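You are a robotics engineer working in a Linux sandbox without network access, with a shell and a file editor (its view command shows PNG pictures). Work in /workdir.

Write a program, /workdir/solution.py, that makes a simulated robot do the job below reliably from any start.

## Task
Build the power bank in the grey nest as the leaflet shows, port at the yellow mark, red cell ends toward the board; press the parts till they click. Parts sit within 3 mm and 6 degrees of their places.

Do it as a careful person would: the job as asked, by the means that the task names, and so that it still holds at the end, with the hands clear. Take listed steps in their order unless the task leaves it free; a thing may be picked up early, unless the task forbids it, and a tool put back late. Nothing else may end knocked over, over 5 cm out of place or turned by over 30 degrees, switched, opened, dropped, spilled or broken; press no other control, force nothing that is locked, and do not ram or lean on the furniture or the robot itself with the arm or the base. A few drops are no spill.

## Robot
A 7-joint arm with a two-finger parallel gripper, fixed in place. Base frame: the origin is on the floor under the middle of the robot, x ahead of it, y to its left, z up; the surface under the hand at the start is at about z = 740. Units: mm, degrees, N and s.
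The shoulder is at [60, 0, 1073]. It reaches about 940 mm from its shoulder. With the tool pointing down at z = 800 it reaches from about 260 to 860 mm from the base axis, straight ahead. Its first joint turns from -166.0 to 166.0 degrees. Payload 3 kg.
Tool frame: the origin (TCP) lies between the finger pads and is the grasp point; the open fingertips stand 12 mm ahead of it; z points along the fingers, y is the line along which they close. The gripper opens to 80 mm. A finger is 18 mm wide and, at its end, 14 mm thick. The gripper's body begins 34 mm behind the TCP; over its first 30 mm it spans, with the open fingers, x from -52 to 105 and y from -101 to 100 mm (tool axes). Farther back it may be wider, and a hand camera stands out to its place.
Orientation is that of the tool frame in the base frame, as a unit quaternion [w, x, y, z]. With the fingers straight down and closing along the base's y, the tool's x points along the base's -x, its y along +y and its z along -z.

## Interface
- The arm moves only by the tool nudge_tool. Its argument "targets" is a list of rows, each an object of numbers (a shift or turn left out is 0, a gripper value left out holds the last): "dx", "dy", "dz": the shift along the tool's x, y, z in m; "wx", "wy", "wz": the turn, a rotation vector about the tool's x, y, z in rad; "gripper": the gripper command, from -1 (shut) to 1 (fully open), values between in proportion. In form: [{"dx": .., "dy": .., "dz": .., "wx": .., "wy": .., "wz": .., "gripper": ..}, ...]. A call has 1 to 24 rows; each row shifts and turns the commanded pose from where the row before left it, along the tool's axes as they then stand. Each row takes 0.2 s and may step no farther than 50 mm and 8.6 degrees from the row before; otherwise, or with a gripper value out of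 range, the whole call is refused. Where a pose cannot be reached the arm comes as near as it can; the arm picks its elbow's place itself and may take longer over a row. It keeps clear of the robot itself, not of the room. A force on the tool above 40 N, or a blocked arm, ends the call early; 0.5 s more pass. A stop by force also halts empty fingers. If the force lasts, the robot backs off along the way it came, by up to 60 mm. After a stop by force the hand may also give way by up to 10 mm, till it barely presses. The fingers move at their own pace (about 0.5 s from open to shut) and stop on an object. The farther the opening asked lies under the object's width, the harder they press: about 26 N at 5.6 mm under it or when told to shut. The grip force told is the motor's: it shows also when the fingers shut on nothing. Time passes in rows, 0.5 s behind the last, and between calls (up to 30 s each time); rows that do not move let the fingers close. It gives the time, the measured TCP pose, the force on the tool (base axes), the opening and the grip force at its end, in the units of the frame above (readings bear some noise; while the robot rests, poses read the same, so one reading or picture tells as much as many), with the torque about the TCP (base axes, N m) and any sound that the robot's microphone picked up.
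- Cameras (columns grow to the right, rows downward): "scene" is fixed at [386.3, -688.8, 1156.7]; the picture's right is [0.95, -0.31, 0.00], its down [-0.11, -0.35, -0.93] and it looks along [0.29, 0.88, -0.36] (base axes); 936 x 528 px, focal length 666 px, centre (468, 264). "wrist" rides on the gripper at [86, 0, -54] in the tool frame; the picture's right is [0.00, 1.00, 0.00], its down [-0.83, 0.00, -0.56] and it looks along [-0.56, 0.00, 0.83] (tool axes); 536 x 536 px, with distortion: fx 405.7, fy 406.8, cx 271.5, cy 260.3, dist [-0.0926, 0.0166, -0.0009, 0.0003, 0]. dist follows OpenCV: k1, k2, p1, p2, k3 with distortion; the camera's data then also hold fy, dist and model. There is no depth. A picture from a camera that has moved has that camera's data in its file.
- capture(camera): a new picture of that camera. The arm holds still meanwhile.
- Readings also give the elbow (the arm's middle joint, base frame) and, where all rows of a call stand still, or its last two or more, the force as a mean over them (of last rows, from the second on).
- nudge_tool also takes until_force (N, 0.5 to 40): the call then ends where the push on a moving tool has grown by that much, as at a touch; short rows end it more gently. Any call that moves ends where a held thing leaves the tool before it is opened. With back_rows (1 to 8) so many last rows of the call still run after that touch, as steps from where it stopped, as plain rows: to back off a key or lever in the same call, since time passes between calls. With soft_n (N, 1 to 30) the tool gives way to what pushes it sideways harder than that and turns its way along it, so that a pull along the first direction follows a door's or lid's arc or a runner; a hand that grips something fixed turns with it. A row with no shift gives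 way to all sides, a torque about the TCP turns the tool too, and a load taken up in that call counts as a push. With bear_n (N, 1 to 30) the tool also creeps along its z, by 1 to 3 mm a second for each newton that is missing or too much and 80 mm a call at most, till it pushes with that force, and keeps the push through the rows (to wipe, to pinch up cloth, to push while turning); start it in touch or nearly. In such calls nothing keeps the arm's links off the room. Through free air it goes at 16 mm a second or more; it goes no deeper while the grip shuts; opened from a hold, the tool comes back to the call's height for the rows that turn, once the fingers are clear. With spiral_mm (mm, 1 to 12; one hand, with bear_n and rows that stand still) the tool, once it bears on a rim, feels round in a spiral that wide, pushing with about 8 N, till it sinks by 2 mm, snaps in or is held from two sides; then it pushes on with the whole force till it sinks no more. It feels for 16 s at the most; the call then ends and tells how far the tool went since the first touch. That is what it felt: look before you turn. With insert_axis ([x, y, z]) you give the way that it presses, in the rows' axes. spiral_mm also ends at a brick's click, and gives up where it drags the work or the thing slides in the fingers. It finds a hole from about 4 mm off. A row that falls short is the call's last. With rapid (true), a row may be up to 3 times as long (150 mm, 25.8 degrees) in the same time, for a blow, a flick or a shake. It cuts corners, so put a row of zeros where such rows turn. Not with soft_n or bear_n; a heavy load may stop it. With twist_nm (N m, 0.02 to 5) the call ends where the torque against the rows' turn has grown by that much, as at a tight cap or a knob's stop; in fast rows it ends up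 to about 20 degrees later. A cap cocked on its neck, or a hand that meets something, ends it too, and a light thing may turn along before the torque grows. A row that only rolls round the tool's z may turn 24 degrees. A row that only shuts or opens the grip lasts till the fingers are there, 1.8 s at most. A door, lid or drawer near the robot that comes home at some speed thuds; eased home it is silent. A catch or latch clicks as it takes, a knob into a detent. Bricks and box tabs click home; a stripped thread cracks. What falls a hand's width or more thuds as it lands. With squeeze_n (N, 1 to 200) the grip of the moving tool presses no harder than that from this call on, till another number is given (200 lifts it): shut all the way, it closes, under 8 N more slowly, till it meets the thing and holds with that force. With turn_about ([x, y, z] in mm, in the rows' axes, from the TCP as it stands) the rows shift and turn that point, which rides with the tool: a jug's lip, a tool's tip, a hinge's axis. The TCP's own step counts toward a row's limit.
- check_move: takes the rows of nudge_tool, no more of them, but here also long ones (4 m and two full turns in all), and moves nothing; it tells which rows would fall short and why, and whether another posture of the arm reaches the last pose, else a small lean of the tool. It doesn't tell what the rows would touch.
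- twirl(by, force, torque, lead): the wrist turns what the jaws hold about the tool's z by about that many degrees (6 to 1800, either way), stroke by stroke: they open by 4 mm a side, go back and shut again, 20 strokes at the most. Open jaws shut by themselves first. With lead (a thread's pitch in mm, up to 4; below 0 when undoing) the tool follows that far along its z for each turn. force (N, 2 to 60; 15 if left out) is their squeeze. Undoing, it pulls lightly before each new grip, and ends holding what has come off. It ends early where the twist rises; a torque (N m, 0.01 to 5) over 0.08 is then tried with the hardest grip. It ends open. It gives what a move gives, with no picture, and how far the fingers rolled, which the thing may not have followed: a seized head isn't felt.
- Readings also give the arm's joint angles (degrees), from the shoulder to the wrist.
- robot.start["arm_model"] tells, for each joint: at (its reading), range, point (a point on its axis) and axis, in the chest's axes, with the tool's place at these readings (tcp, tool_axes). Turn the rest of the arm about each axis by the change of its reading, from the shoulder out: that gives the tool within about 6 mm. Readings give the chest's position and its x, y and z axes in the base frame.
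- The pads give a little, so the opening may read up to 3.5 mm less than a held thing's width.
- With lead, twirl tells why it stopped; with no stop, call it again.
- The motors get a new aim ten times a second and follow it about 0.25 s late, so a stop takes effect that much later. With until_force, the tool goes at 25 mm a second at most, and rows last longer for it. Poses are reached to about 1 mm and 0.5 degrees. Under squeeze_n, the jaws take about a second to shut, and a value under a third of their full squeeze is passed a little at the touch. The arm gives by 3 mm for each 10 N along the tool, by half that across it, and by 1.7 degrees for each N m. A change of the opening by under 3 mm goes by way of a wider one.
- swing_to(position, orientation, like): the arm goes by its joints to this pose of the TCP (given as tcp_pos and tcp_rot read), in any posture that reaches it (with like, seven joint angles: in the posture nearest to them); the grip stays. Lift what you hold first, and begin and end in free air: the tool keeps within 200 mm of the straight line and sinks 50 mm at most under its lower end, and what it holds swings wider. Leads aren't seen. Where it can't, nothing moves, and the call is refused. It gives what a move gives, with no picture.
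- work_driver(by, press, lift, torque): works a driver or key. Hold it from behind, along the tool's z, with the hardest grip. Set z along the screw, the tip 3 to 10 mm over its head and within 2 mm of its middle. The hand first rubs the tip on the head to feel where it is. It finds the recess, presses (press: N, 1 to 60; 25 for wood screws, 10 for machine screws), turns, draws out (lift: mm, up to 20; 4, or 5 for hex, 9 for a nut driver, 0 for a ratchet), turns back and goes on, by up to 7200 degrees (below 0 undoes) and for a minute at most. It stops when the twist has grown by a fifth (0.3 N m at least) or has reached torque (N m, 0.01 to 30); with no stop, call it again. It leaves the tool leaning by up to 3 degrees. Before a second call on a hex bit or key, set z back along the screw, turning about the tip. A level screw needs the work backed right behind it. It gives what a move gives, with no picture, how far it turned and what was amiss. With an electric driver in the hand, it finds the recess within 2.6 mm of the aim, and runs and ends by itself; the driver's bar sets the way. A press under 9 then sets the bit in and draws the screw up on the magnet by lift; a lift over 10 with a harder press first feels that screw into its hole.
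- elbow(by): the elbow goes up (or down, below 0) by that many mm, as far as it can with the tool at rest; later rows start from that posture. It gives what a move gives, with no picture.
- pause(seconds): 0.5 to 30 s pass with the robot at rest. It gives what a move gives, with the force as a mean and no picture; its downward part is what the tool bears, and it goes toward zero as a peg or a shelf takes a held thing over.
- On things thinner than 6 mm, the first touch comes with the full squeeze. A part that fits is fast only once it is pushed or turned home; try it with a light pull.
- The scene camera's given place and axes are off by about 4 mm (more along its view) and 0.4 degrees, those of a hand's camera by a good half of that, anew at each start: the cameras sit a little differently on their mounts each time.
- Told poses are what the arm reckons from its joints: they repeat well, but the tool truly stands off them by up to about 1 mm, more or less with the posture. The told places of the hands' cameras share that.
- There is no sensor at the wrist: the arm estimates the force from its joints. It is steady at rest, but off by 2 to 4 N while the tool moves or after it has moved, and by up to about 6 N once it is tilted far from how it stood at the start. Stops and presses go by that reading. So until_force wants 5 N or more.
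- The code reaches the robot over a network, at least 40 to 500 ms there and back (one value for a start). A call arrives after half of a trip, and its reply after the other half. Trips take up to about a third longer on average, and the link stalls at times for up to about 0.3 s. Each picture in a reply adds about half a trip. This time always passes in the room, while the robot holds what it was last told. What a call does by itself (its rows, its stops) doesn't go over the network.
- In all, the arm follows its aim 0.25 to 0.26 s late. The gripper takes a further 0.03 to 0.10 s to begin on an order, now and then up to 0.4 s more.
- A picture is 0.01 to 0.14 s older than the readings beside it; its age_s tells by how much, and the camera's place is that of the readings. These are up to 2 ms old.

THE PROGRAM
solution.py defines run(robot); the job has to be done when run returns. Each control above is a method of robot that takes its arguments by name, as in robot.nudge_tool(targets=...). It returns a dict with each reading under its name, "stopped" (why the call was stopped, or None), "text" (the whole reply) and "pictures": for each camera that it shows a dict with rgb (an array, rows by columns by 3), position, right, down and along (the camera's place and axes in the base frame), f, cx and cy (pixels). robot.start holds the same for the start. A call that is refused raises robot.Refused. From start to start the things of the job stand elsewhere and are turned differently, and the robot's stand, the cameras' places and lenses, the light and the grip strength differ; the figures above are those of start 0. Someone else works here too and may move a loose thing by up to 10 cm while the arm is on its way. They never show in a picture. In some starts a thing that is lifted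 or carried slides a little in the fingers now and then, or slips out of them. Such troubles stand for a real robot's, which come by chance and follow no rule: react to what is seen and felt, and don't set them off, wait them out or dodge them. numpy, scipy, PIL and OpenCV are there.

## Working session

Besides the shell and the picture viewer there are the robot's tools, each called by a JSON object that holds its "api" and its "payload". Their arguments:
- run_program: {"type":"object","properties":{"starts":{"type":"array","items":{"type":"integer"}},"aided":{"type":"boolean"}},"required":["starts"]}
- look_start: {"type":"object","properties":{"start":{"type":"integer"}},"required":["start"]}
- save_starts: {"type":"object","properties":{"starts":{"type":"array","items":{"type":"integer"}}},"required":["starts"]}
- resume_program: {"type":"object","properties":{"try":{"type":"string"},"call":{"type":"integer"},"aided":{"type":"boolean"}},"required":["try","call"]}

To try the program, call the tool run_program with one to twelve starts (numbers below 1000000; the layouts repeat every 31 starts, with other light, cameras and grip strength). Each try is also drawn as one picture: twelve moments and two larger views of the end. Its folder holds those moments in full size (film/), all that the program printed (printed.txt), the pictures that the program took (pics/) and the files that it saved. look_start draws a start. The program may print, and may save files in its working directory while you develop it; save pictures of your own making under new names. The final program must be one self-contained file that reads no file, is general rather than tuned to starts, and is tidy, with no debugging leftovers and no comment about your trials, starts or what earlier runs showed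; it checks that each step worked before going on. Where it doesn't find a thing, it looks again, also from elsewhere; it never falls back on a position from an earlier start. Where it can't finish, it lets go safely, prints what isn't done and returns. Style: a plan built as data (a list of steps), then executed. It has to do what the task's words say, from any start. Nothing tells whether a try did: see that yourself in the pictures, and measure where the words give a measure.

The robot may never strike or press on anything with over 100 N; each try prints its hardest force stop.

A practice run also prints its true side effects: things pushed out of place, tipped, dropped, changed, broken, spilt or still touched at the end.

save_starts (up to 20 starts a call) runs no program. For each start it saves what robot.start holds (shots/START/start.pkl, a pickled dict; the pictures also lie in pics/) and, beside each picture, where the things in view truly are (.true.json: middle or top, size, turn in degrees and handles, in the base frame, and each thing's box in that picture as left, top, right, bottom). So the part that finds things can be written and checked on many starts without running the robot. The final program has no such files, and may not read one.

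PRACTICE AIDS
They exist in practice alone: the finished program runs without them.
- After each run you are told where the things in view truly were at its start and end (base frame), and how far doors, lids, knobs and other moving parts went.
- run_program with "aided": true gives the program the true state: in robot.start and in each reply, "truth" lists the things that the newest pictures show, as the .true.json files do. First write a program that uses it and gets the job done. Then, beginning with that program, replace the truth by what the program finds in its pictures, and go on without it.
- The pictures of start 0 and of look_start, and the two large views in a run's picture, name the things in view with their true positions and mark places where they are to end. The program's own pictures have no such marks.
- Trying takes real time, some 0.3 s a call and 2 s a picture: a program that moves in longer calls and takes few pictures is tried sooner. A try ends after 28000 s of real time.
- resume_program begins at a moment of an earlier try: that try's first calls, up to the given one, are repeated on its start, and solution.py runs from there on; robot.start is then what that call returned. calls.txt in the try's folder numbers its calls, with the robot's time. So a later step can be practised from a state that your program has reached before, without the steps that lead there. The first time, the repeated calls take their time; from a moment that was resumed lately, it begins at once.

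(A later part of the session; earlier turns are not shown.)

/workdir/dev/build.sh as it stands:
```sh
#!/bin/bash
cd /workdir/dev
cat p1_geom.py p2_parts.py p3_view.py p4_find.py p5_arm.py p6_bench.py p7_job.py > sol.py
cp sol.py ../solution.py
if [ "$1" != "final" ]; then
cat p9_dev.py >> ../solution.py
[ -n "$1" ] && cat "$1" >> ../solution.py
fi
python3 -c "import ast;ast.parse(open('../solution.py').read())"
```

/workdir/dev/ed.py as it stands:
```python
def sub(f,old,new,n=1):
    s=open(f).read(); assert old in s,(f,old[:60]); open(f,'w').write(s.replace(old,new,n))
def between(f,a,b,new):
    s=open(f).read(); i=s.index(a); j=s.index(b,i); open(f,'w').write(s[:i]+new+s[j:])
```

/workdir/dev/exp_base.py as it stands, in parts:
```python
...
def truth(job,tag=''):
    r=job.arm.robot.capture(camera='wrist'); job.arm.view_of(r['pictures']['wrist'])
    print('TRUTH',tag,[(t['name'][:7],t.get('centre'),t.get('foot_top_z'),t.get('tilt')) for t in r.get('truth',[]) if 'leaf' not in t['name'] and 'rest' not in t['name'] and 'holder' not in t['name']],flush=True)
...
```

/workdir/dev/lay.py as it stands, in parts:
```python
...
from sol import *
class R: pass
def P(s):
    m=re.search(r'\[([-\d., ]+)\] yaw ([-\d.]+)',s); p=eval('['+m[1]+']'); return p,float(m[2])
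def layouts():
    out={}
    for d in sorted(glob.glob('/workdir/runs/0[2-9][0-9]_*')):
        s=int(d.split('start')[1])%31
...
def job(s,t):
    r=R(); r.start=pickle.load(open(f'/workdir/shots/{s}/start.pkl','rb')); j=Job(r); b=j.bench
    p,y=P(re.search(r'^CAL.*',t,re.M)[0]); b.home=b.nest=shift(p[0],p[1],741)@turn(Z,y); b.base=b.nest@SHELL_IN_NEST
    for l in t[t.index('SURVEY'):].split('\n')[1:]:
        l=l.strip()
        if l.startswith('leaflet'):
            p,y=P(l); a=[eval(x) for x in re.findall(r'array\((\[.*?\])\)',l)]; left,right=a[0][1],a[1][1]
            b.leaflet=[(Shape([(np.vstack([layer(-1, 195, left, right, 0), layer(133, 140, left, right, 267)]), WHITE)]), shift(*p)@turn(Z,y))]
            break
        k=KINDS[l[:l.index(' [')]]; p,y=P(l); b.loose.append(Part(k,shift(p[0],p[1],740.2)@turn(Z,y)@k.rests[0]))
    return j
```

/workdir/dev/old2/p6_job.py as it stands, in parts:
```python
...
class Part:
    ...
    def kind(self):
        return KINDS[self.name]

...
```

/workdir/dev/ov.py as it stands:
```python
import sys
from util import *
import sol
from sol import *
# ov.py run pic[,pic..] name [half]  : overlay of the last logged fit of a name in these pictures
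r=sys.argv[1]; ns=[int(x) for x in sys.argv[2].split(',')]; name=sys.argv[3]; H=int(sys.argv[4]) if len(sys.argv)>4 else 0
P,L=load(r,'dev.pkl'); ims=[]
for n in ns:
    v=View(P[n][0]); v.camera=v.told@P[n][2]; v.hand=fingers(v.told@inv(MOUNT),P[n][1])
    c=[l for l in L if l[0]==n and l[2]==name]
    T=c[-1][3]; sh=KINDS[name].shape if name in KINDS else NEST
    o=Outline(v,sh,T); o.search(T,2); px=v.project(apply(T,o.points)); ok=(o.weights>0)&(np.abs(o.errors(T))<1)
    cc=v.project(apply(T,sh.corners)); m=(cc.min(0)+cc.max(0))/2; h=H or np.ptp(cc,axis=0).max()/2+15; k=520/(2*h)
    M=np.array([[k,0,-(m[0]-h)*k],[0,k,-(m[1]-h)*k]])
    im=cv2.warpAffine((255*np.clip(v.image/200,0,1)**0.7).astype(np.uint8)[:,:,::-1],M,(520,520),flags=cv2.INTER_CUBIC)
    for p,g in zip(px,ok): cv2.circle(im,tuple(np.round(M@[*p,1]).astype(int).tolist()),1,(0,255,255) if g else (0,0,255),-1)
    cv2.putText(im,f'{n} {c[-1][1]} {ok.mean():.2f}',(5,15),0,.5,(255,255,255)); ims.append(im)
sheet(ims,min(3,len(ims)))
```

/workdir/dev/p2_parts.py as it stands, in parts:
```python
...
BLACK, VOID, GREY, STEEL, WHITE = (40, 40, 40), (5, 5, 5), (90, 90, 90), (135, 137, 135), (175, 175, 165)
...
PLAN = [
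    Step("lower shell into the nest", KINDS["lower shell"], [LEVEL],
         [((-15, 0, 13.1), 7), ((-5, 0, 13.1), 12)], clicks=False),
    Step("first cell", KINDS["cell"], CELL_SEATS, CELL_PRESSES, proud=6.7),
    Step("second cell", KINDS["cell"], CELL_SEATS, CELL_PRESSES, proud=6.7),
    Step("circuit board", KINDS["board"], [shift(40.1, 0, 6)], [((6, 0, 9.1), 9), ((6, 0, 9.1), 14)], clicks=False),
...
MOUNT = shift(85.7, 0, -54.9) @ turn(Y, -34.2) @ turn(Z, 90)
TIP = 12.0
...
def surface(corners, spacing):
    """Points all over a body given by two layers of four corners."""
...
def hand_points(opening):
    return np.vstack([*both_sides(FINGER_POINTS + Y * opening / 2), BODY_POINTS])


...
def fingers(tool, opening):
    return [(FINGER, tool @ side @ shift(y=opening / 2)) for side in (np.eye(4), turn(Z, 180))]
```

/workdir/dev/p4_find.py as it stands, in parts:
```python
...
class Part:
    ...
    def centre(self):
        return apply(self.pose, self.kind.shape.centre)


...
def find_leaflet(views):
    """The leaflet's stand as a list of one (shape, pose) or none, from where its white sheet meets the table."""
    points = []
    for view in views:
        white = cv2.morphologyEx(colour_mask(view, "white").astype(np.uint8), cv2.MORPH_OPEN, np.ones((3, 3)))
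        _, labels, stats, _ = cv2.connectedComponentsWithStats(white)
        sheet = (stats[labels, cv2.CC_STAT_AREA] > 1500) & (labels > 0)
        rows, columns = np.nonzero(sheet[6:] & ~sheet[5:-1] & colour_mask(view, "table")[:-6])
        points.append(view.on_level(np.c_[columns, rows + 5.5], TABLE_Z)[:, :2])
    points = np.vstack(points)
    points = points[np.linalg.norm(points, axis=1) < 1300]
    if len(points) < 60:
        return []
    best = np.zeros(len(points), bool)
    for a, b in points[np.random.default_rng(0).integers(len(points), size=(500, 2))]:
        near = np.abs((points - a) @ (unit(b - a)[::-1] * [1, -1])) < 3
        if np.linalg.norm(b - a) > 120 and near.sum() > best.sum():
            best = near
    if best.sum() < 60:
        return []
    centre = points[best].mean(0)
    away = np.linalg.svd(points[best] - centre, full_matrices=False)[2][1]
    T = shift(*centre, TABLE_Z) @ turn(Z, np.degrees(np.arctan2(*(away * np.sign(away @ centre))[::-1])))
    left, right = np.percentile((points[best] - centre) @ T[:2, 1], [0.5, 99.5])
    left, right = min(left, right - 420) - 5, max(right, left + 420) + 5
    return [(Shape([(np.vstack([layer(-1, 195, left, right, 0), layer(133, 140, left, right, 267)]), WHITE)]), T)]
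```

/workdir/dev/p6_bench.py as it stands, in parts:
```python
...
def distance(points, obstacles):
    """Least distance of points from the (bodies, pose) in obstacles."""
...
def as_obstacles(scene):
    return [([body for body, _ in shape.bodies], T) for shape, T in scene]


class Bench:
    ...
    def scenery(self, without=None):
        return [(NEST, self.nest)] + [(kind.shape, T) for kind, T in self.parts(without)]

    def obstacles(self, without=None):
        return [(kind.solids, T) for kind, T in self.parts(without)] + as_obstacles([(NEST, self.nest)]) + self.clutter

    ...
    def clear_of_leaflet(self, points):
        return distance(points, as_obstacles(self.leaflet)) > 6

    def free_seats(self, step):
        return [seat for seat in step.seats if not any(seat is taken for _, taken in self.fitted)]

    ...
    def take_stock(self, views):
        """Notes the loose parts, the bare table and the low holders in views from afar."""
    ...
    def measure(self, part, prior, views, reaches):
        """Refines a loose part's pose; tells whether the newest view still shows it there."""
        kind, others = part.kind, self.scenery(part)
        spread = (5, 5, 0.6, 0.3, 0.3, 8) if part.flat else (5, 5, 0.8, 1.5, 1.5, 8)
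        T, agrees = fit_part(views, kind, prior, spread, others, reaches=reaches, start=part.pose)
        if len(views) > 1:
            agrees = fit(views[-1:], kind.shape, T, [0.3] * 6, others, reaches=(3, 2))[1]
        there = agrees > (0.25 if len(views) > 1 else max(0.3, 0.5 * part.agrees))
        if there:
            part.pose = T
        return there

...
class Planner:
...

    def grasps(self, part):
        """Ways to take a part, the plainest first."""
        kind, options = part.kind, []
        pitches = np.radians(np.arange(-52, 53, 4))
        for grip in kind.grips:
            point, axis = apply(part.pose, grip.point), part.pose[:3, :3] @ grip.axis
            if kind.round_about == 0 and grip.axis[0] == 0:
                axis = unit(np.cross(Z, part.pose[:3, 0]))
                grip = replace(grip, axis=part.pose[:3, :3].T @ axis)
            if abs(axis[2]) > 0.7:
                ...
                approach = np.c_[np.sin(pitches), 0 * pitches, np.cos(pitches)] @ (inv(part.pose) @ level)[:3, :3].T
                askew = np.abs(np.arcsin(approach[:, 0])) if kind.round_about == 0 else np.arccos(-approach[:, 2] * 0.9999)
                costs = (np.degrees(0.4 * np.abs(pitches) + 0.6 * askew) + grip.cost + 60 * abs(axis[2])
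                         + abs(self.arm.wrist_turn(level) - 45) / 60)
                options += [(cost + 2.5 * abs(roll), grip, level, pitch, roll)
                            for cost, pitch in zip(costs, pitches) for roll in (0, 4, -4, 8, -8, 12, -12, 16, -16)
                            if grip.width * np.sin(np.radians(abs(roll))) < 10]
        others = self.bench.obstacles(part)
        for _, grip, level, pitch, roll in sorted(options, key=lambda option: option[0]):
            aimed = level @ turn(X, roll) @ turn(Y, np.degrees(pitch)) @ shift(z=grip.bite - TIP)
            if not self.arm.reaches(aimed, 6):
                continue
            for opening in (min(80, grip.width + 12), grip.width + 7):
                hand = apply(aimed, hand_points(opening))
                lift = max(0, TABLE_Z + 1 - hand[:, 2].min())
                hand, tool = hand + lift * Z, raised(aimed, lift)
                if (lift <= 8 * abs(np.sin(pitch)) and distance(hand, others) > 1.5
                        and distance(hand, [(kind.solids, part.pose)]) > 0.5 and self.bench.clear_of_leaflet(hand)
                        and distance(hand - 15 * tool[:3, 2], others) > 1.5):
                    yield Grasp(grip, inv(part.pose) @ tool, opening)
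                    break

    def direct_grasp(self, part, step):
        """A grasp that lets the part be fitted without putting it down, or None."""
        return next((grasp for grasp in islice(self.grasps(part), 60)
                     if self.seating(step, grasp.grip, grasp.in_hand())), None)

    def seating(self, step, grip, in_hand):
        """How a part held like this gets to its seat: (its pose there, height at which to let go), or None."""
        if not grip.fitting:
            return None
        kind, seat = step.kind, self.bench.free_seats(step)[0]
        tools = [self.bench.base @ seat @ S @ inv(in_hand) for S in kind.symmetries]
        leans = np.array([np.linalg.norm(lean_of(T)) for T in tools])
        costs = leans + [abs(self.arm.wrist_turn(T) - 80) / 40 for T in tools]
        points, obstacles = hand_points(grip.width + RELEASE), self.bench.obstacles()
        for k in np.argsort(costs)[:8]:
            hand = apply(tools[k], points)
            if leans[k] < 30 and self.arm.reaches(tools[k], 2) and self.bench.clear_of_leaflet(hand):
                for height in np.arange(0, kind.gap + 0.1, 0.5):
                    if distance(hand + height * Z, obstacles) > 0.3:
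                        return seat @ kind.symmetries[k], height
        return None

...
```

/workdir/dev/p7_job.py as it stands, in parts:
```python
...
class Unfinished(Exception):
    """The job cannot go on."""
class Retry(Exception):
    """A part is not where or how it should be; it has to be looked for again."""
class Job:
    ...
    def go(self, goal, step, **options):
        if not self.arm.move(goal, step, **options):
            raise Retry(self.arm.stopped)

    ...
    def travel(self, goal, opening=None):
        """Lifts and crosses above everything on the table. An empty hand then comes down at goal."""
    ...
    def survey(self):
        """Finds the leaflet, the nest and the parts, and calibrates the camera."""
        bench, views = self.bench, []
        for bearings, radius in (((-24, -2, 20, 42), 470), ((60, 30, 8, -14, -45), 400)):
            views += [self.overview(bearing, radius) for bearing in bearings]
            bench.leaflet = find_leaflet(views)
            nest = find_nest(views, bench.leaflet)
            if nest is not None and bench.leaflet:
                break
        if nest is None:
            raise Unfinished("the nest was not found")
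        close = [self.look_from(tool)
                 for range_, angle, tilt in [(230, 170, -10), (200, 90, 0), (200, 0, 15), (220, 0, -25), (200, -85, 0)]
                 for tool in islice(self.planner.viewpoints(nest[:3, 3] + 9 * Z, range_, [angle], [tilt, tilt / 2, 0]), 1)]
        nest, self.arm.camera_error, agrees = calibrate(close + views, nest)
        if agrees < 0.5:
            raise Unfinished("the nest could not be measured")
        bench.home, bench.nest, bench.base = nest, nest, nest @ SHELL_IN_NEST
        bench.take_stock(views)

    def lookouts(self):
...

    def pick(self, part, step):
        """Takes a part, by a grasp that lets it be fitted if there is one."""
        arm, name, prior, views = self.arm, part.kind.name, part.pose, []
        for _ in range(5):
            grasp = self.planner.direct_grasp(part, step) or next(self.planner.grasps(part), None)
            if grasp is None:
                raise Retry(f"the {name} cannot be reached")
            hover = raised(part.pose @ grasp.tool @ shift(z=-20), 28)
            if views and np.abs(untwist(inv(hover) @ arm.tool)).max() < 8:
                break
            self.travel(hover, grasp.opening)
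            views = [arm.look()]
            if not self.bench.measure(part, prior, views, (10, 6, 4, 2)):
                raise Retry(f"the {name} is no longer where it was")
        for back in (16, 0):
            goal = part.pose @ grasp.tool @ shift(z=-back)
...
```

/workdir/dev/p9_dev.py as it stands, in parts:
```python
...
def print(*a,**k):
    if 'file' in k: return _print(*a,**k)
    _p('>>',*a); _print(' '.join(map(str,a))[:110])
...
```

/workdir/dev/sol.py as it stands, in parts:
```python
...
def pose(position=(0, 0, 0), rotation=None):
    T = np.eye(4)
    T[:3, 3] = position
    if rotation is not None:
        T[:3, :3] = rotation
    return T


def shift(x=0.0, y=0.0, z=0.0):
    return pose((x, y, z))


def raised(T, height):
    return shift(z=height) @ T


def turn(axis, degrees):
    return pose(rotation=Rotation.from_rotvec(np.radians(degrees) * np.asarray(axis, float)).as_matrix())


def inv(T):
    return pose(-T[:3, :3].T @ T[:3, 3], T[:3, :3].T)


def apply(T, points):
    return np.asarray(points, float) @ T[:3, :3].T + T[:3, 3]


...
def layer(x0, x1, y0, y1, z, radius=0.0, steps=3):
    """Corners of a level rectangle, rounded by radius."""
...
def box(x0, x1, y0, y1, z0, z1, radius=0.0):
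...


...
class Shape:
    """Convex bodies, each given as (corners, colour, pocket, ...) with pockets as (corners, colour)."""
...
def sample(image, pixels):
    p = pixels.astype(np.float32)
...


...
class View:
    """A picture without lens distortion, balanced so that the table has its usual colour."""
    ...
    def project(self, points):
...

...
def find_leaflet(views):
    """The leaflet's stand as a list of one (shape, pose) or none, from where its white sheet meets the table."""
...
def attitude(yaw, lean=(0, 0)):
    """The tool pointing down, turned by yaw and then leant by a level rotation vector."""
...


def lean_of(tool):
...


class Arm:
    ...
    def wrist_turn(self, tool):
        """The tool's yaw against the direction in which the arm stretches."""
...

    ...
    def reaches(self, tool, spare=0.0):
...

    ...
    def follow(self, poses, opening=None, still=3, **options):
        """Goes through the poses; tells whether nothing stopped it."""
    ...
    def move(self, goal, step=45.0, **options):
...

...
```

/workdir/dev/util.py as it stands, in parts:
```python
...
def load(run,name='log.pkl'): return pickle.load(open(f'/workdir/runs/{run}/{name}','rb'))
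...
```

View /workdir/dev/a.png

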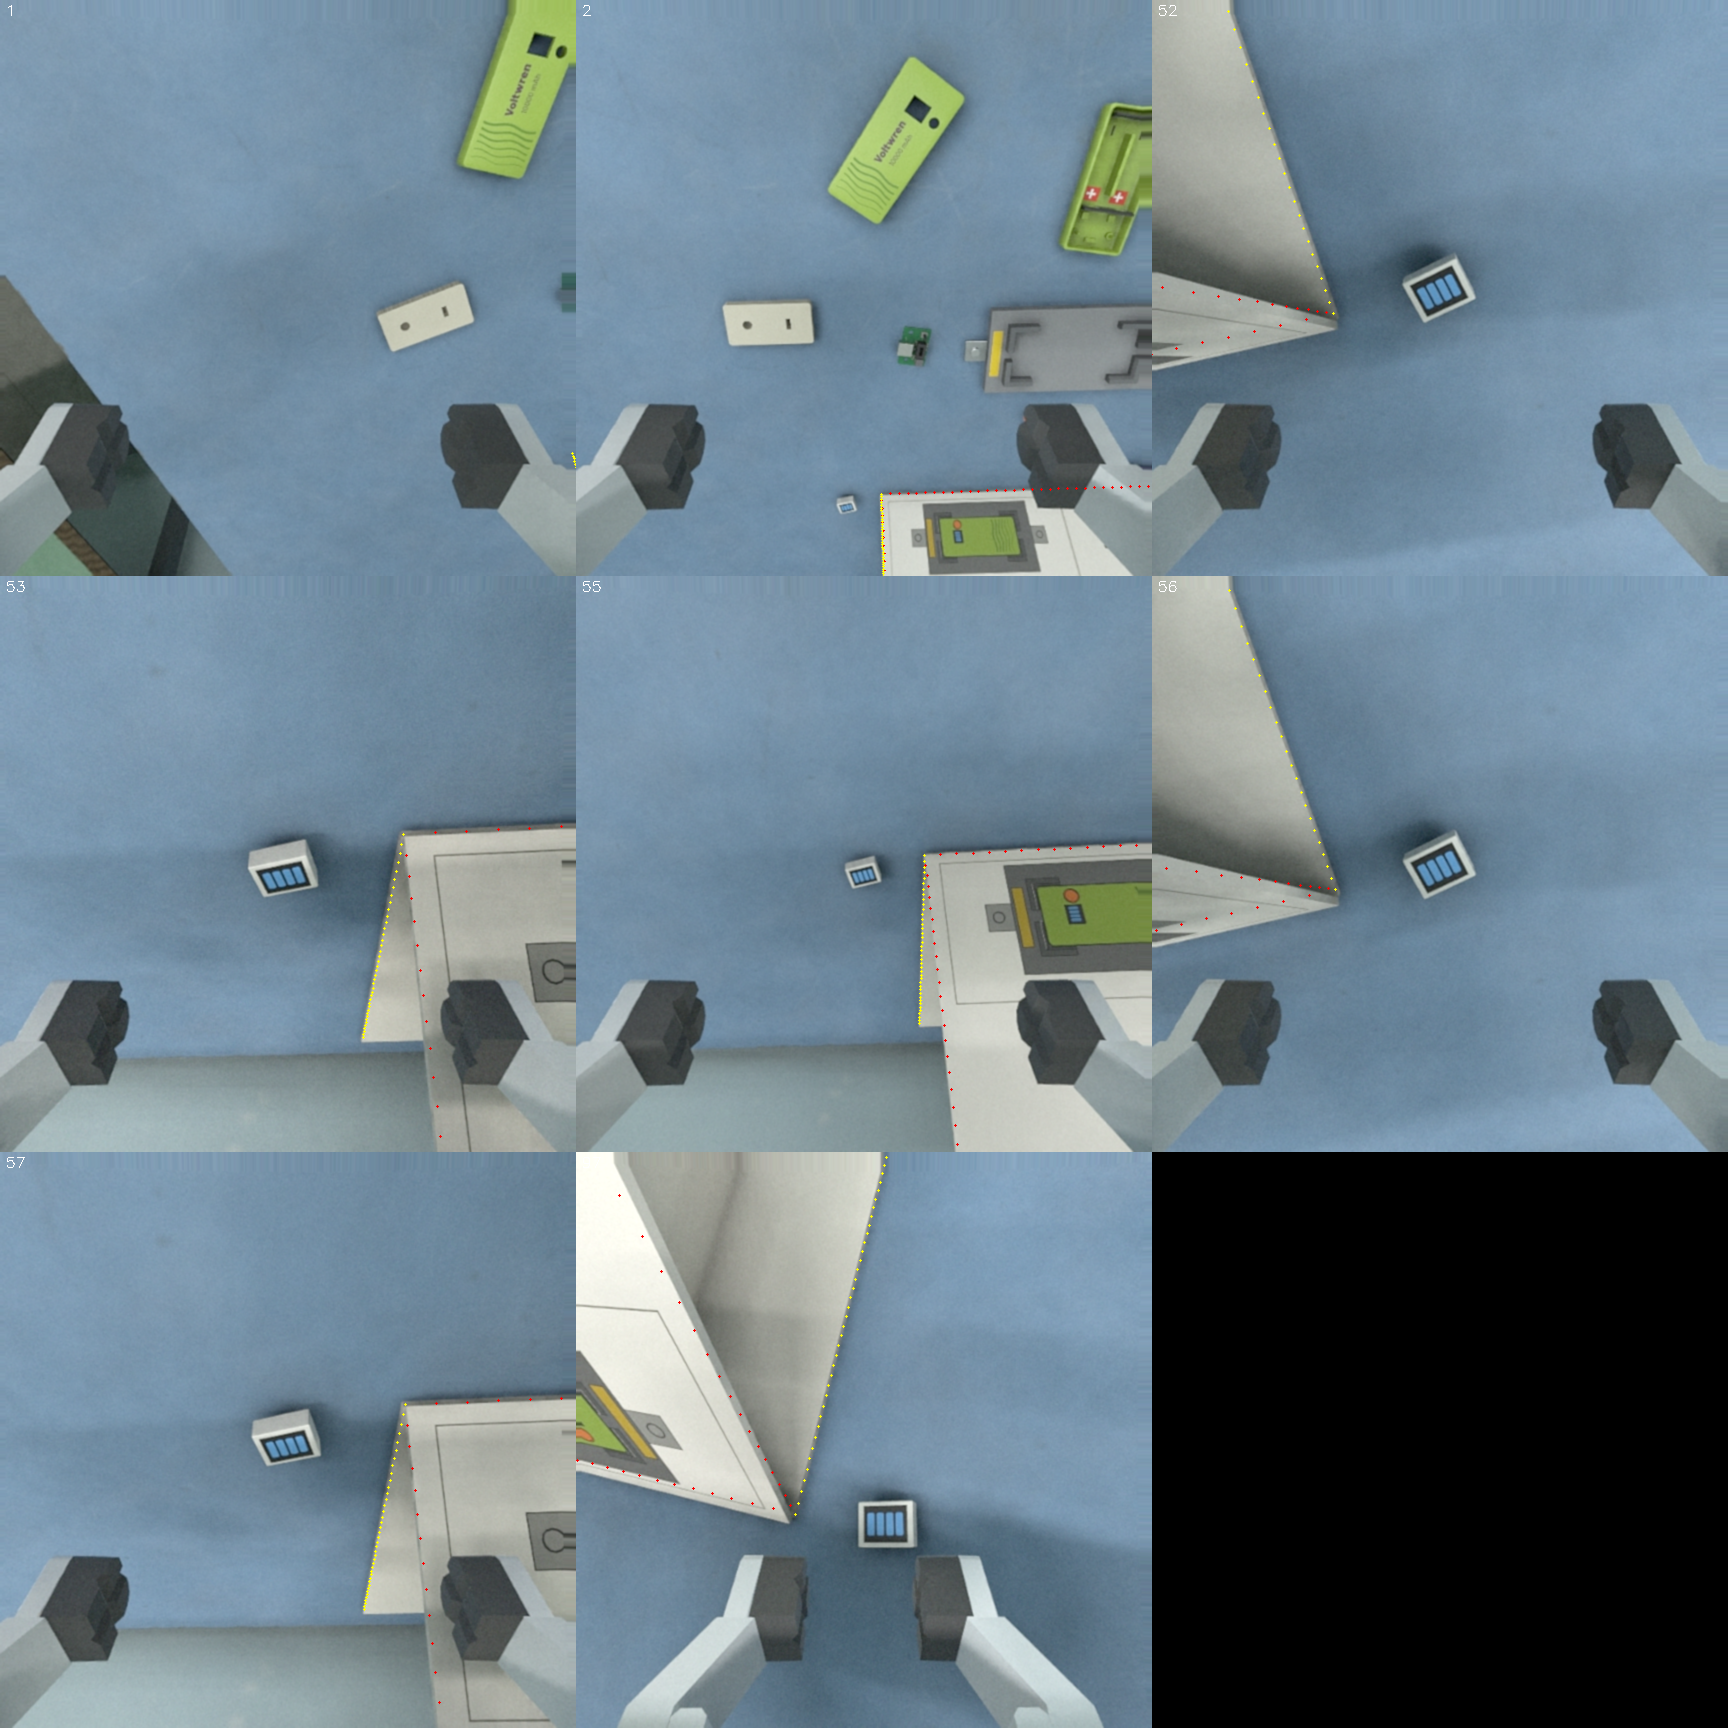

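```bash
cd /workdir/dev; cat > x.py <<'E'
from lay import *
from util import load,rect
r='023_start30'; Pi,_=load(r,'dev.pkl'); err=Pi[-1][2]
def V(n):
    p,op,_=Pi[n]; v=View(p); v.camera=v.told@err; v.hand=fingers(v.told@inv(MOUNT),op); return v
sh,T=find_leaflet([V(n) for n in range(1,5)])[0]
c=apply(inv(T),[971,206,873]); y=c[1]-210; s=6; ims=[]
for n in (len(Pi)-1,52):
    v=V(n); xs=np.arange(-20,90,1/s); zs=np.arange(130,-10,-1/s); Xg,Zg=np.meshgrid(xs,zs)
    px=v.project(apply(T,np.c_[Xg.ravel(),np.full(Xg.size,y),Zg.ravel()])).reshape(*Xg.shape,2)
    im=(255*np.clip(sample(v.image,px)/220,0,1)).astype(np.uint8)[:,:,::-1].copy()
    for x in range(-20,90,10): cv2.line(im,((x+20)*s,0),((x+20)*s,999),(0,0,255),1); cv2.putText(im,str(x),((x+20)*s+2,12),0,.4,(0,0,255))
    for z in range(0,130,10): cv2.line(im,(0,(130-z)*s),(999,(130-z)*s),(0,0,255),1); cv2.putText(im,str(z),(2,(130-z)*s-2),0,.4,(0,0,255))
    ims.append(im)
cv2.imwrite('a.png',np.hstack(ims))
E
python3 x.py
```

```text
(no output)
```

View /workdir/dev/a.png

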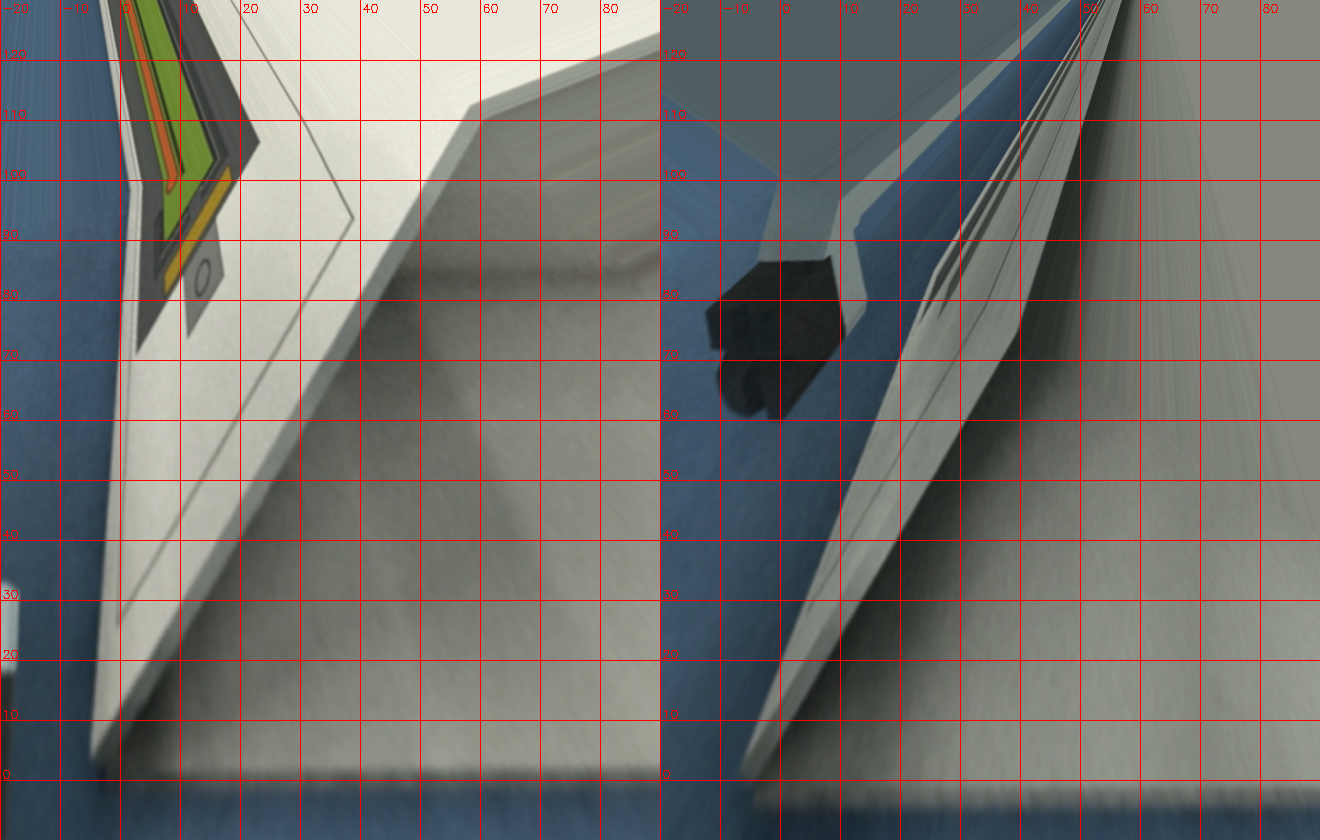

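```bash
cd /workdir/dev; python3 ov.py 023_start24 30,31,32 cell; sed -n 150,164p ../runs/023_start24/log.txt | cut -c1-200
```

```text
  PIC 29 dbias [-0.07  0.37 -0.16]
    locate cell pics [28, 29] mid [859.0, 269.0, 751.0] n 24 flat True q 0.86 merit 428 [858.6, 273.8, 750.4] [858.56, 273.88, 750.35] yaw 92.26 tilt 0.0
    locate cell pics [28, 29] mid [859.0, 269.0, 751.0] n 84 flat False q 0.91 merit 451 [858.6, 273.8, 750.4] [858.58, 273.89, 750.4] yaw 92.25 tilt 1.9
INSPECT cell [860. 274. 750.] ([858.6, 273.8, 750.4], '[858.56, 273.88, 750.35] yaw 92.26 tilt 0.0', True) truth [('battery', [859.0, 273.0, 750.0], 92.0, 0)]
  t191.2 travel n5 at [847.4, 274.1, 808.7] err [-0.2, 0.7, 0.3, -0.1, 0.1, 0.2] F [1.2, 0.0, -0.1] op 80.2  J [36, 69, -28, 59, 27, 38, 8]
  PIC 30 dbias [ 0.34  0.05 -0.34]
    fit measure cell pic 30 q 0.80 d [0.18, 0.24, -0.03, 0.09, 0.06, -0.05] -> [858.74, 274.12, 750.32] yaw 92.20 tilt 0.1
  t194.6 pick n4 at [849.2, 273.8, 776.3] err [0.0, 0.1, -0.3, 0.1, -0.1, 0.2] F [0.6, 0.2, -0.1] op 80.2 {'until_force': 10}
  PIC 31 dbias [-0.13 -0.2   0.25]
    fit measure cell pic 31 q 0.67 d [0.28, 0.2, -0.13, -0.02, 0.07, -0.17] -> [858.84, 274.08, 750.22] yaw 92.09 tilt 0.1
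    fit measure cell pic 31 q 0.55 d [-0.22, -0.1, 0.02, 0.1, 0.02, -0.06] -> [858.62, 273.98, 750.24] yaw 92.03 tilt 0.1
  t197.3 pick n3 at [855.0, 274.0, 760.7] err [0.2, 0.0, -0.8, 0.1, -0.0, -0.2] F [0.4, 0.1, -1.2] op 80.2 {'until_force': 10}
  PIC 32 dbias [-0.33  0.23  0.1 ]
    fit measure cell pic 32 q 0.49 d [0.08, 0.11, -0.04, -0.14, 0.03, -0.39] -> [858.64, 274.0, 750.31] yaw 91.86 tilt 0.1
    fit measure cell pic 32 q 0.23 d [-0.14, -0.06, 0.1, -0.2, 0.0, -0.09] -> [858.5, 273.93, 750.41] yaw 91.77 tilt 0.3
```

View /workdir/dev/a.png

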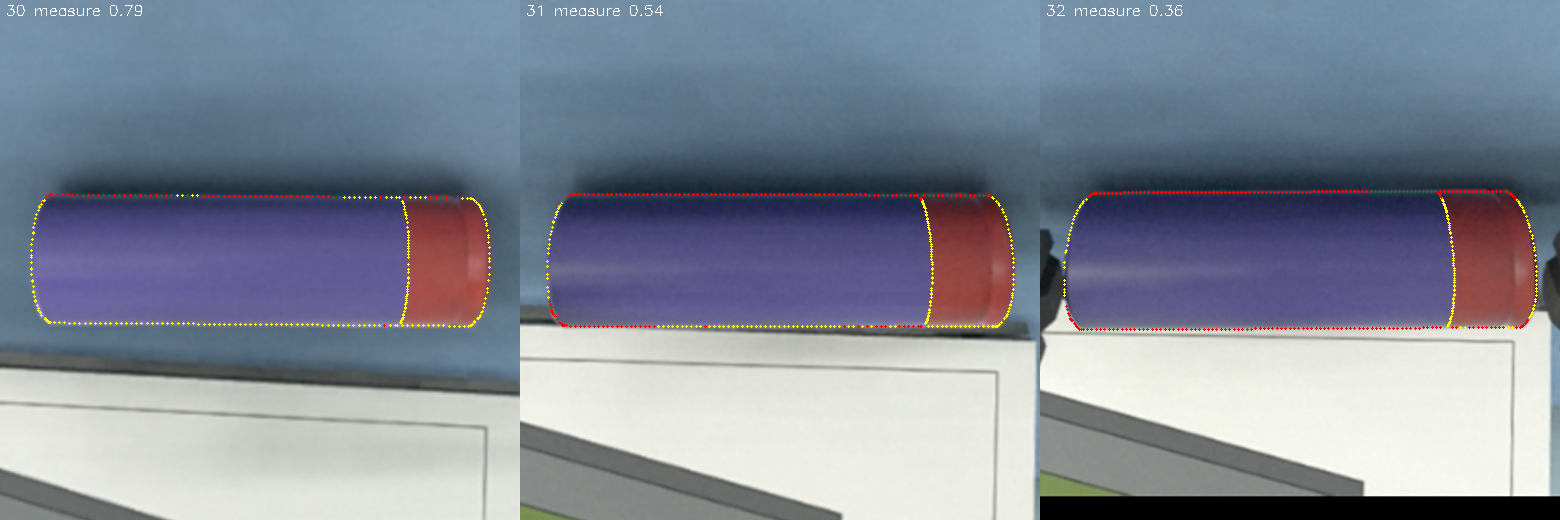

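```bash
cd /workdir/dev; python3 - <<'E'
from ed import *
sub('p4_find.py',"""    left, right = min(left, right - 420) - 5, max(right, left + 420) + 5
    return [(Shape([(np.vstack([layer(-1, 195, left, right, 0), layer(133, 140, left, right, 267)]), WHITE)]), T)]""",
"""    left, right = min(left, right - 420), max(right, left + 420)
    return [(Shape([(np.vstack([layer(-6.5, 190, left, right, 0), layer(145, 150, left, right, 267)]), WHITE)]), T)]""")
sub('p6_bench.py',"as_obstacles(self.leaflet)) > 6","as_obstacles(self.leaflet)) > 4.5")
sub('p6_bench.py',"kind, others = part.kind, self.scenery(part)\n        spread","kind, others = part.kind, self.scenery(part) + self.leaflet\n        spread")
sub('p6_bench.py',"(0.25 if len(views) > 1","(0.15 if len(views) > 1")
sub('p7_job.py',"""        bench.take_stock(views)
""","""        bench.leaflet = find_leaflet(views) or bench.leaflet
        bench.take_stock(views)
""")
sub('p6_bench.py','''    def grasps(self, part):
        """Ways to take a part, the plainest first."""''','''    def grasps(self, part, tries=None):
        """Ways to take a part, the plainest first."""''')
sub('p6_bench.py',"key=lambda option: option[0]):","key=lambda option: option[0])[:tries]:")
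sub('p6_bench.py',"""                if (lift <= 8 * abs(np.sin(pitch)) and distance(hand, others) > 1.5
                        and distance(hand, [(kind.solids, part.pose)]) > 0.5 and self.bench.clear_of_leaflet(hand)
                        and distance(hand - 15 * tool[:3, 2], others) > 1.5):""","""                if (lift <= 8 * abs(np.sin(pitch)) and self.bench.clear_of_leaflet(hand)
                        and distance(hand, [(kind.solids, part.pose)]) > 0.5 and distance(hand, others) > 1.5
                        and distance(hand - 15 * tool[:3, 2], others) > 1.5):""")
sub('p6_bench.py','''    def seating(self''','''    def dragging(self, part):
        """How to slide a part to where it can be grasped: (pose of the shut hand on its top, shift), or None."""
        arm, bench, shape = self.arm, self.bench, part.kind.shape
        others = bench.obstacles(part) + as_obstacles(bench.leaflet)
        body = apply(part.pose, surface(box(*np.c_[shape.low, shape.high].ravel()), 5))
        top, points = np.r_[part.centre[:2], body[:, 2].max()], hand_points(0)
        bearing, middle = arm.bearing(top), arm.shoulder[:2] + [500, 0]
        tools = [pose(top) @ attitude(bearing + yaw, -lean * turn(Z, bearing)[:2, 1]) @ shift(z=-TIP)
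                 for lean in (0, 10, 20, 30) for yaw in (0, 30, -30, 60, -60, 90, -90)]
        ways = [length * turn(Z, angle)[:3, 0] for length in (35, 60, 90) for angle in range(0, 360, 15)]
        for way in sorted(ways, key=lambda way: np.linalg.norm(way) + np.linalg.norm((top + way)[:2] - middle) / 2):
            stages = np.linspace(0.2 * way, way, 9)
            if (any(distance(body + stage, others) < 1.5 for stage in stages)
                    or len(list(self.grasps(replace(part, pose=pose(way) @ part.pose), 40))) < 8):
                continue
            for tool in tools:
                if all(arm.reaches(pose(stage) @ tool, 6) and distance(apply(tool, points) + stage, others) > 4.5
                       for stage in (0 * way, *stages)):
                    return tool, way
        return None

    def seating(self''')
sub('p7_job.py','''    def pick(self, part, step):''','''    def drag(self, part):
        """Slides a part out of a tight spot under the shut fingertips."""
        arm, plan = self.arm, self.planner.dragging(part)
        if plan is None:
            raise Unfinished(f"the {part.kind.name} lies where the hand cannot get at it")
        tool, way = plan
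        self.travel(raised(tool, 20), 0)
        arm.move(raised(tool, -8), 3, until_force=6)
        arm.follow([], still=5, bear_n=8)
        arm.move(pose(way) @ arm.tool, 4, bear_n=8)
        self.trail.append(part.centre + way)
        self.go(raised(arm.tool, 25), 8)

    def pick(self, part, step):''')
sub('p7_job.py','''        arm, name, prior, views = self.arm, part.kind.name, part.pose, []
        for _ in range(5):
            grasp = self.planner.direct_grasp(part, step) or next(self.planner.grasps(part), None)
            if grasp is None:
                raise Retry(f"the {name} cannot be reached")
''','''        arm, name, prior, views, grasp = self.arm, part.kind.name, part.pose, [], None
        for _ in range(5):
            grasp = self.planner.direct_grasp(part, step) or next(self.planner.grasps(part), grasp)
            if grasp is None:
                self.drag(part)
                raise Retry(f"the {name} had to be slid out of a tight spot")
''')
# harness: leaflet as the new code would build it
sub('lay.py',"""            b.leaflet=[(Shape([(np.vstack([layer(-1, 195, left, right, 0), layer(133, 140, left, right, 267)]), WHITE)]), shift(*p)@turn(Z,y))]""",
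"""            T=shift(*p)@turn(Z,y)
            if s in LEAF: T=shift(*LEAF[s]['centre'][:2],740)@turn(Z,LEAF[s]['yaw']+90)@shift(-90); left,right=-212,212
            b.leaflet=[(Shape([(np.vstack([layer(-6.5, 190, left, right, 0), layer(145, 150, left, right, 267)]), WHITE)]), T)]""")
sub('lay.py',"class R: pass","""class R: pass
LEAF={}
for d in sorted(glob.glob('/workdir/runs/02[1-9]_*/truth.pkl')):
    for n,tr in pickle.load(open(d,'rb'))[0]:
        for x in tr:
            if 'leaf' in x['name']: LEAF[int(d.split('start')[1].split('/')[0])%31]=x""")
E
./build.sh; cat > x.py <<'E'
from lay import *
import time
L=layouts()
for s in sorted(L):
    j=job(s,L[s]); b=j.bench; line=[]
    for step in PLAN:
        c=[p for p in b.loose if p.kind is step.kind]
        if not c: line.append('?'); b.fitted.append((step.kind,b.free_seats(step)[0])); continue
        p=min(c,key=lambda p:np.linalg.norm(p.centre-j.arm.shoulder)); t=time.time()
        n=len(list(islice(j.planner.grasps(p),40))); d=j.planner.direct_grasp(p,step)
        if n<40 or not d: line.append(f"{p.kind.name[:3]}:{n}{'' if d else '*'}({time.time()-t:.1f})")
        if n<10:
            t=time.time(); g=j.planner.dragging(p); line.append(f"drag {g and (g[1].round(),lean_of(g[0]).round(),round(j.arm.wrist_turn(g[0])))} {time.time()-t:.1f}")
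        b.loose.remove(p); b.fitted.append((step.kind,b.free_seats(step)[0]))
    print(s,*line)
E
export OMP_NUM_THREADS=1 OPENBLAS_NUM_THREADS=1; python3 x.py
```

```text
0 cel:40*(0.4)
2 cel:40*(0.4)
3
4
5
6
7 cel:39(0.3)
8
10
11
12
13 boa:23(0.3)
14
15
17
19
20
21
22 upp:4(0.2) drag (array([-90.,   0.,   0.]), array([ -1., -10.]), 30) 1.5
23
24
25 cel:40*(0.5) upp:0*(1.0) drag None 1.0
26 dis:40*(0.7)
27
28
29 cel:40*(0.5)
30
```

```bash
cd /workdir/dev; python3 - <<'E'
from ed import *
sub('p6_bench.py',"for length in (35, 60, 90) for angle in range(0, 360, 15)]","for length in (35, 60, 90, 125) for angle in range(0, 360, 10)]")
E
./build.sh; export OMP_NUM_THREADS=1 OPENBLAS_NUM_THREADS=1; python3 x.py | grep drag; grep -n "" ../runs/023_start25/calls.txt | sed -n '1,3p;195,215p' | cut -c1-150; sed -n 345,356p ../runs/023_start25/log.txt | cut -c1-150
```

```text
22 upp:4(0.2) drag (array([-90.,   0.,   0.]), array([ -1., -10.]), 30) 2.0
25 cel:40*(0.5) upp:0*(1.0) drag (array([-31., -85.,   0.]), array([ 0., -0.]), 0) 1.5
1:1 2.6 s nudge_tool
2:2 3.0 s capture
3:3 6.0 s nudge_tool
195:195 442.5 s capture
196:196 445.3 s nudge_tool
197:197 445.7 s capture
198:198 448.1 s nudge_tool
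199:199 451.6 s nudge_tool
200:200 453.8 s nudge_tool
201:201 456.1 s nudge_tool
202:202 456.6 s capture
203:203 458.9 s nudge_tool
204:204 461.0 s nudge_tool
205:205 466.6 s nudge_tool
206:206 468.9 s nudge_tool
207:207 473.0 s nudge_tool
208:208 473.4 s capture
209:209 476.8 s nudge_tool
210:210 477.2 s capture
211:211 498.1 s nudge_tool
212:212 498.6 s capture
213:213 501.1 s nudge_tool
214:214 501.6 s capture
215:215 504.9 s nudge_tool
  t468.9 press n4 at [678.6, 7.5, 806.2] err [-0.5, -0.1, -10.1, 0.0, 0.2, 0.2] F [0.4, -0.6, -0.6] op 0.0 
DONE display module clicks 3 cpu 46
  t473.0 travel n13 at [752.9, -57.4, 858.2] err [-0.4, -0.8, -0.1, 0.2, 0.1, -0.0] F [0.5, -0.3, -0.3] op 80.1  J [28, 50, -41, 90, 38, 56, -20]
  PIC 64 dbias [ 0.5   0.31 -0.02]
  t476.8 travel n7 at [759.1, -74.4, 858.3] err [0.0, -0.0, 0.0, -0.2, -0.1, 0.0] F [1.5, -1.0, -0.3] op 80.1  J [21, 48, -34, 88, 31, 54, -63]
  PIC 65 dbias [ 0.01 -0.33 -0.12]
    locate lower shell pics [64, 65] mid [775.0, -58.0, 757.0] n 24 flat True q 0.50 merit 1792 [776.3, -58.2, 754.0] [776.43, -58.19, 745.12] yaw -88
    locate lower shell pics [64, 65] mid [775.0, -58.0, 757.0] n 239 flat False q 0.48 merit 1780 [776.3, -58.2, 754.0] [776.43, -58.18, 745.17] yaw 9
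    locate upper shell pics [64, 65] mid [775.0, -58.0, 757.0] n 24 flat True q 0.99 merit 4357 [776.6, -58.2, 752.3] [776.59, -58.19, 741.1] yaw -88.
    locate upper shell pics [64, 65] mid [775.0, -58.0, 757.0] n 241 flat False q 0.99 merit 4357 [776.6, -58.2, 752.3] [776.6, -58.19, 741.11] yaw -8
INSPECT upper shell [778. -59. 751.] ([776.6, -58.2, 752.3], '[776.59, -58.19, 741.1] yaw -88.44 tilt 0.1', True) truth [('upper s', [777.0, -58.0, 74
>> upper shell: the upper shell cannot be reached
```

{"api": "run_program", "payload": {"starts": [25,30,1,9,16,18], "aided": true}}

```text
start 25: the program ran to its end; ended at 661 s after 288 calls; force stops 0; side effects: none; picture: runs/024_start25/film.png
truly, at the start (base frame, mm): lower shell middle [570.0, 211.0, 749.0], turned -26.0 degrees; circuit board middle [541.0, 19.0, 746.0], turned -30.0 degrees; battery cell middle [676.0, 262.0, 750.0], turned 64.0 degrees; battery cell middle [856.0, 343.0, 750.0], turned -144.0 degrees; display module middle [725.0, -361.0, 747.0], turned -93.0 degrees; upper shell middle [777.0, -58.0, 749.0], turned -89.0 degrees; push button middle [644.0, -136.0, 747.0], turned 61.0 degrees; small parts holder middle [640.0, -260.0, 744.0], turned -90.0 degrees
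truly, at the end (base frame, mm): lower shell middle [681.0, 40.0, 759.0], turned -90.0 degrees; display module middle [681.0, 7.0, 766.0], turned -91.0 degrees; upper shell middle [681.0, 40.0, 769.0], turned -90.0 degrees; push button middle [664.0, 8.0, 776.0], turned 129.0 degrees; small parts holder middle [640.0, -260.0, 744.0], turned -90.0 degrees; power bank leaflet middle [926.0, -14.0, 873.0], turned -90.0 degrees; cell rest middle [755.0, 260.0, 743.0], turned -90.0 degrees
display module: the display is no longer where it was
upper shell: the upper shell had to be slid out of a tight spot

start 30: the program ran to its end; ended at 509 s after 264 calls; force stops 0; side effects: none; picture: runs/024_start30/film.png
truly, at the start (base frame, mm): lower shell middle [516.0, 197.0, 749.0], turned -9.0 degrees; circuit board middle [674.0, 31.0, 746.0], turned -99.0 degrees; battery cell middle [661.0, 503.0, 750.0], turned -17.0 degrees; battery cell middle [854.0, 308.0, 751.0], turned -104.0 degrees; display module middle [885.0, -46.0, 747.0], turned -166.0 degrees; upper shell middle [479.0, 11.0, 749.0], turned 145.0 degrees; push button middle [762.0, 158.0, 747.0], turned -92.0 degrees; small parts holder middle [640.0, -110.0, 744.0], turned -90.0 degrees
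truly, at the end (base frame, mm): lower shell middle [681.0, 190.0, 759.0], turned -90.0 degrees; display module middle [681.0, 158.0, 766.0], turned -89.0 degrees; upper shell middle [681.0, 190.0, 770.0], turned -90.0 degrees; push button middle [665.0, 159.0, 777.0], turned -65.0 degrees; small parts holder middle [640.0, -110.0, 744.0], turned -90.0 degrees; cell rest middle [767.0, 371.0, 743.0], turned -71.0 degrees; power bank leaflet middle [971.0, 206.0, 873.0], turned -90.0 degrees
first cell: stopped in row 6: the held thing left the tool; the commanded pose is now the measured one

start 1: the program ran to its end; ended at 490 s after 275 calls; force stops 0; side effects: none; picture: runs/024_start1/film.png
truly, at the start (base frame, mm): lower shell middle [512.0, 296.0, 749.0], turned -59.0 degrees; circuit board middle [578.0, 23.0, 746.0], turned -138.0 degrees; battery cell middle [763.0, 316.0, 750.0], turned 67.0 degrees; battery cell middle [800.0, 186.0, 750.0], turned 106.0 degrees; display module middle [755.0, 50.0, 747.0], turned -131.0 degrees; upper shell middle [734.0, -115.0, 749.0], turned -112.0 degrees; push button middle [795.0, 63.0, 747.0], turned 34.0 degrees
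truly, at the end (base frame, mm): lower shell middle [681.0, 190.0, 759.0], turned -90.0 degrees; display module middle [680.0, 157.0, 766.0], turned -89.0 degrees; upper shell middle [681.0, 190.0, 769.0], turned -90.0 degrees; push button middle [664.0, 158.0, 776.0], turned 78.0 degrees; small parts holder middle [640.0, -110.0, 744.0], turned -90.0 degrees; cell rest middle [755.0, 410.0, 743.0], turned -90.0 degrees; power bank leaflet middle [967.0, 164.0, 873.0], turned -86.0 degrees
first cell: stopped in row 3: the held thing left the tool; the commanded pose is now the measured one
first cell: stopped in row 8: the held thing left the tool; the commanded pose is now the measured one
second cell: stopped in row 6: the held thing left the tool; the commanded pose is now the measured one

start 9: the program ran to its end; ended at 500 s after 265 calls; force stops 0; side effects: none; picture: runs/024_start9/film.png
truly, at the start (base frame, mm): lower shell middle [494.0, -136.0, 749.0], turned 108.0 degrees; circuit board middle [592.0, -279.0, 746.0], turned 5.0 degrees; battery cell middle [815.0, 165.0, 750.0], turned 175.0 degrees; battery cell middle [752.0, 13.0, 754.0], turned -78.0 degrees; display module middle [594.0, -366.0, 747.0], turned -66.0 degrees; upper shell middle [769.0, -278.0, 749.0], turned -125.0 degrees; push button middle [865.0, -346.0, 747.0], turned -171.0 degrees
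truly, at the end (base frame, mm): lower shell middle [679.0, -160.0, 759.0], turned -90.0 degrees; display module middle [679.0, -193.0, 766.0], turned 91.0 degrees; upper shell middle [679.0, -160.0, 769.0], turned -90.0 degrees; push button middle [663.0, -192.0, 776.0], turned -163.0 degrees; cell rest middle [729.0, 8.0, 743.0], turned -78.0 degrees; small parts holder middle [640.0, -460.0, 744.0], turned -90.0 degrees; power bank leaflet middle [953.0, -88.0, 873.0], turned -87.0 degrees

start 16: the program ran to its end; ended at 461 s after 248 calls; force stops 0; side effects: none; picture: runs/024_start16/film.png
truly, at the start (base frame, mm): lower shell middle [545.0, 207.0, 749.0], turned -100.0 degrees; circuit board middle [571.0, 62.0, 746.0], turned -163.0 degrees; battery cell middle [676.0, 393.0, 754.0], turned -122.0 degrees; battery cell middle [714.0, 369.0, 754.0], turned -122.0 degrees; display module middle [528.0, -195.0, 747.0], turned -134.0 degrees; upper shell middle [780.0, -81.0, 749.0], turned -127.0 degrees; push button middle [615.0, 184.0, 747.0], turned 112.0 degrees; small parts holder middle [640.0, -160.0, 744.0], turned -90.0 degrees
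truly, at the end (base frame, mm): lower shell middle [680.0, 140.0, 759.0], turned -90.0 degrees; display module middle [680.0, 107.0, 766.0], turned -90.0 degrees; upper shell middle [680.0, 140.0, 769.0], turned -90.0 degrees; push button middle [663.0, 108.0, 776.0], turned -159.0 degrees; small parts holder middle [640.0, -160.0, 744.0], turned -90.0 degrees; cell rest middle [695.0, 381.0, 743.0], turned -122.0 degrees; power bank leaflet middle [975.0, 114.0, 873.0], turned -88.0 degrees

start 18: the program ran to its end; ended at 495 s after 222 calls; force stops 0; side effects: none; picture: runs/024_start18/film.png
truly, at the start (base frame, mm): lower shell middle [590.0, 22.0, 749.0], turned -22.0 degrees; circuit board middle [674.0, -99.0, 746.0], turned 109.0 degrees; battery cell middle [642.0, 228.0, 750.0], turned 20.0 degrees; battery cell middle [839.0, 219.0, 750.0], turned 70.0 degrees; display module middle [795.0, -26.0, 747.0], turned -127.0 degrees; upper shell middle [486.0, -155.0, 749.0], turned -137.0 degrees; push button middle [761.0, -278.0, 747.0], turned 61.0 degrees
truly, at the end (base frame, mm): lower shell middle [730.0, 89.0, 759.0], turned -90.0 degrees; battery cell middle [743.0, 105.0, 763.0], turned -90.0 degrees; battery cell middle [718.0, 105.0, 763.0], turned -89.0 degrees; display module middle [730.0, 57.0, 766.0], turned -90.0 degrees; upper shell middle [730.0, 89.0, 769.0], turned -90.0 degrees; push button middle [761.0, -191.0, 747.0], turned -25.0 degrees; small parts holder middle [690.0, -210.0, 744.0], turned -90.0 degrees; power bank leaflet middle [1015.0, -1.0, 873.0], turned -88.0 degrees
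push button: stopped in row 12: the held thing left the tool; the commanded pose is now the measured one
Stopped: the button lies where the hand cannot get at it. Not done: push button.
```

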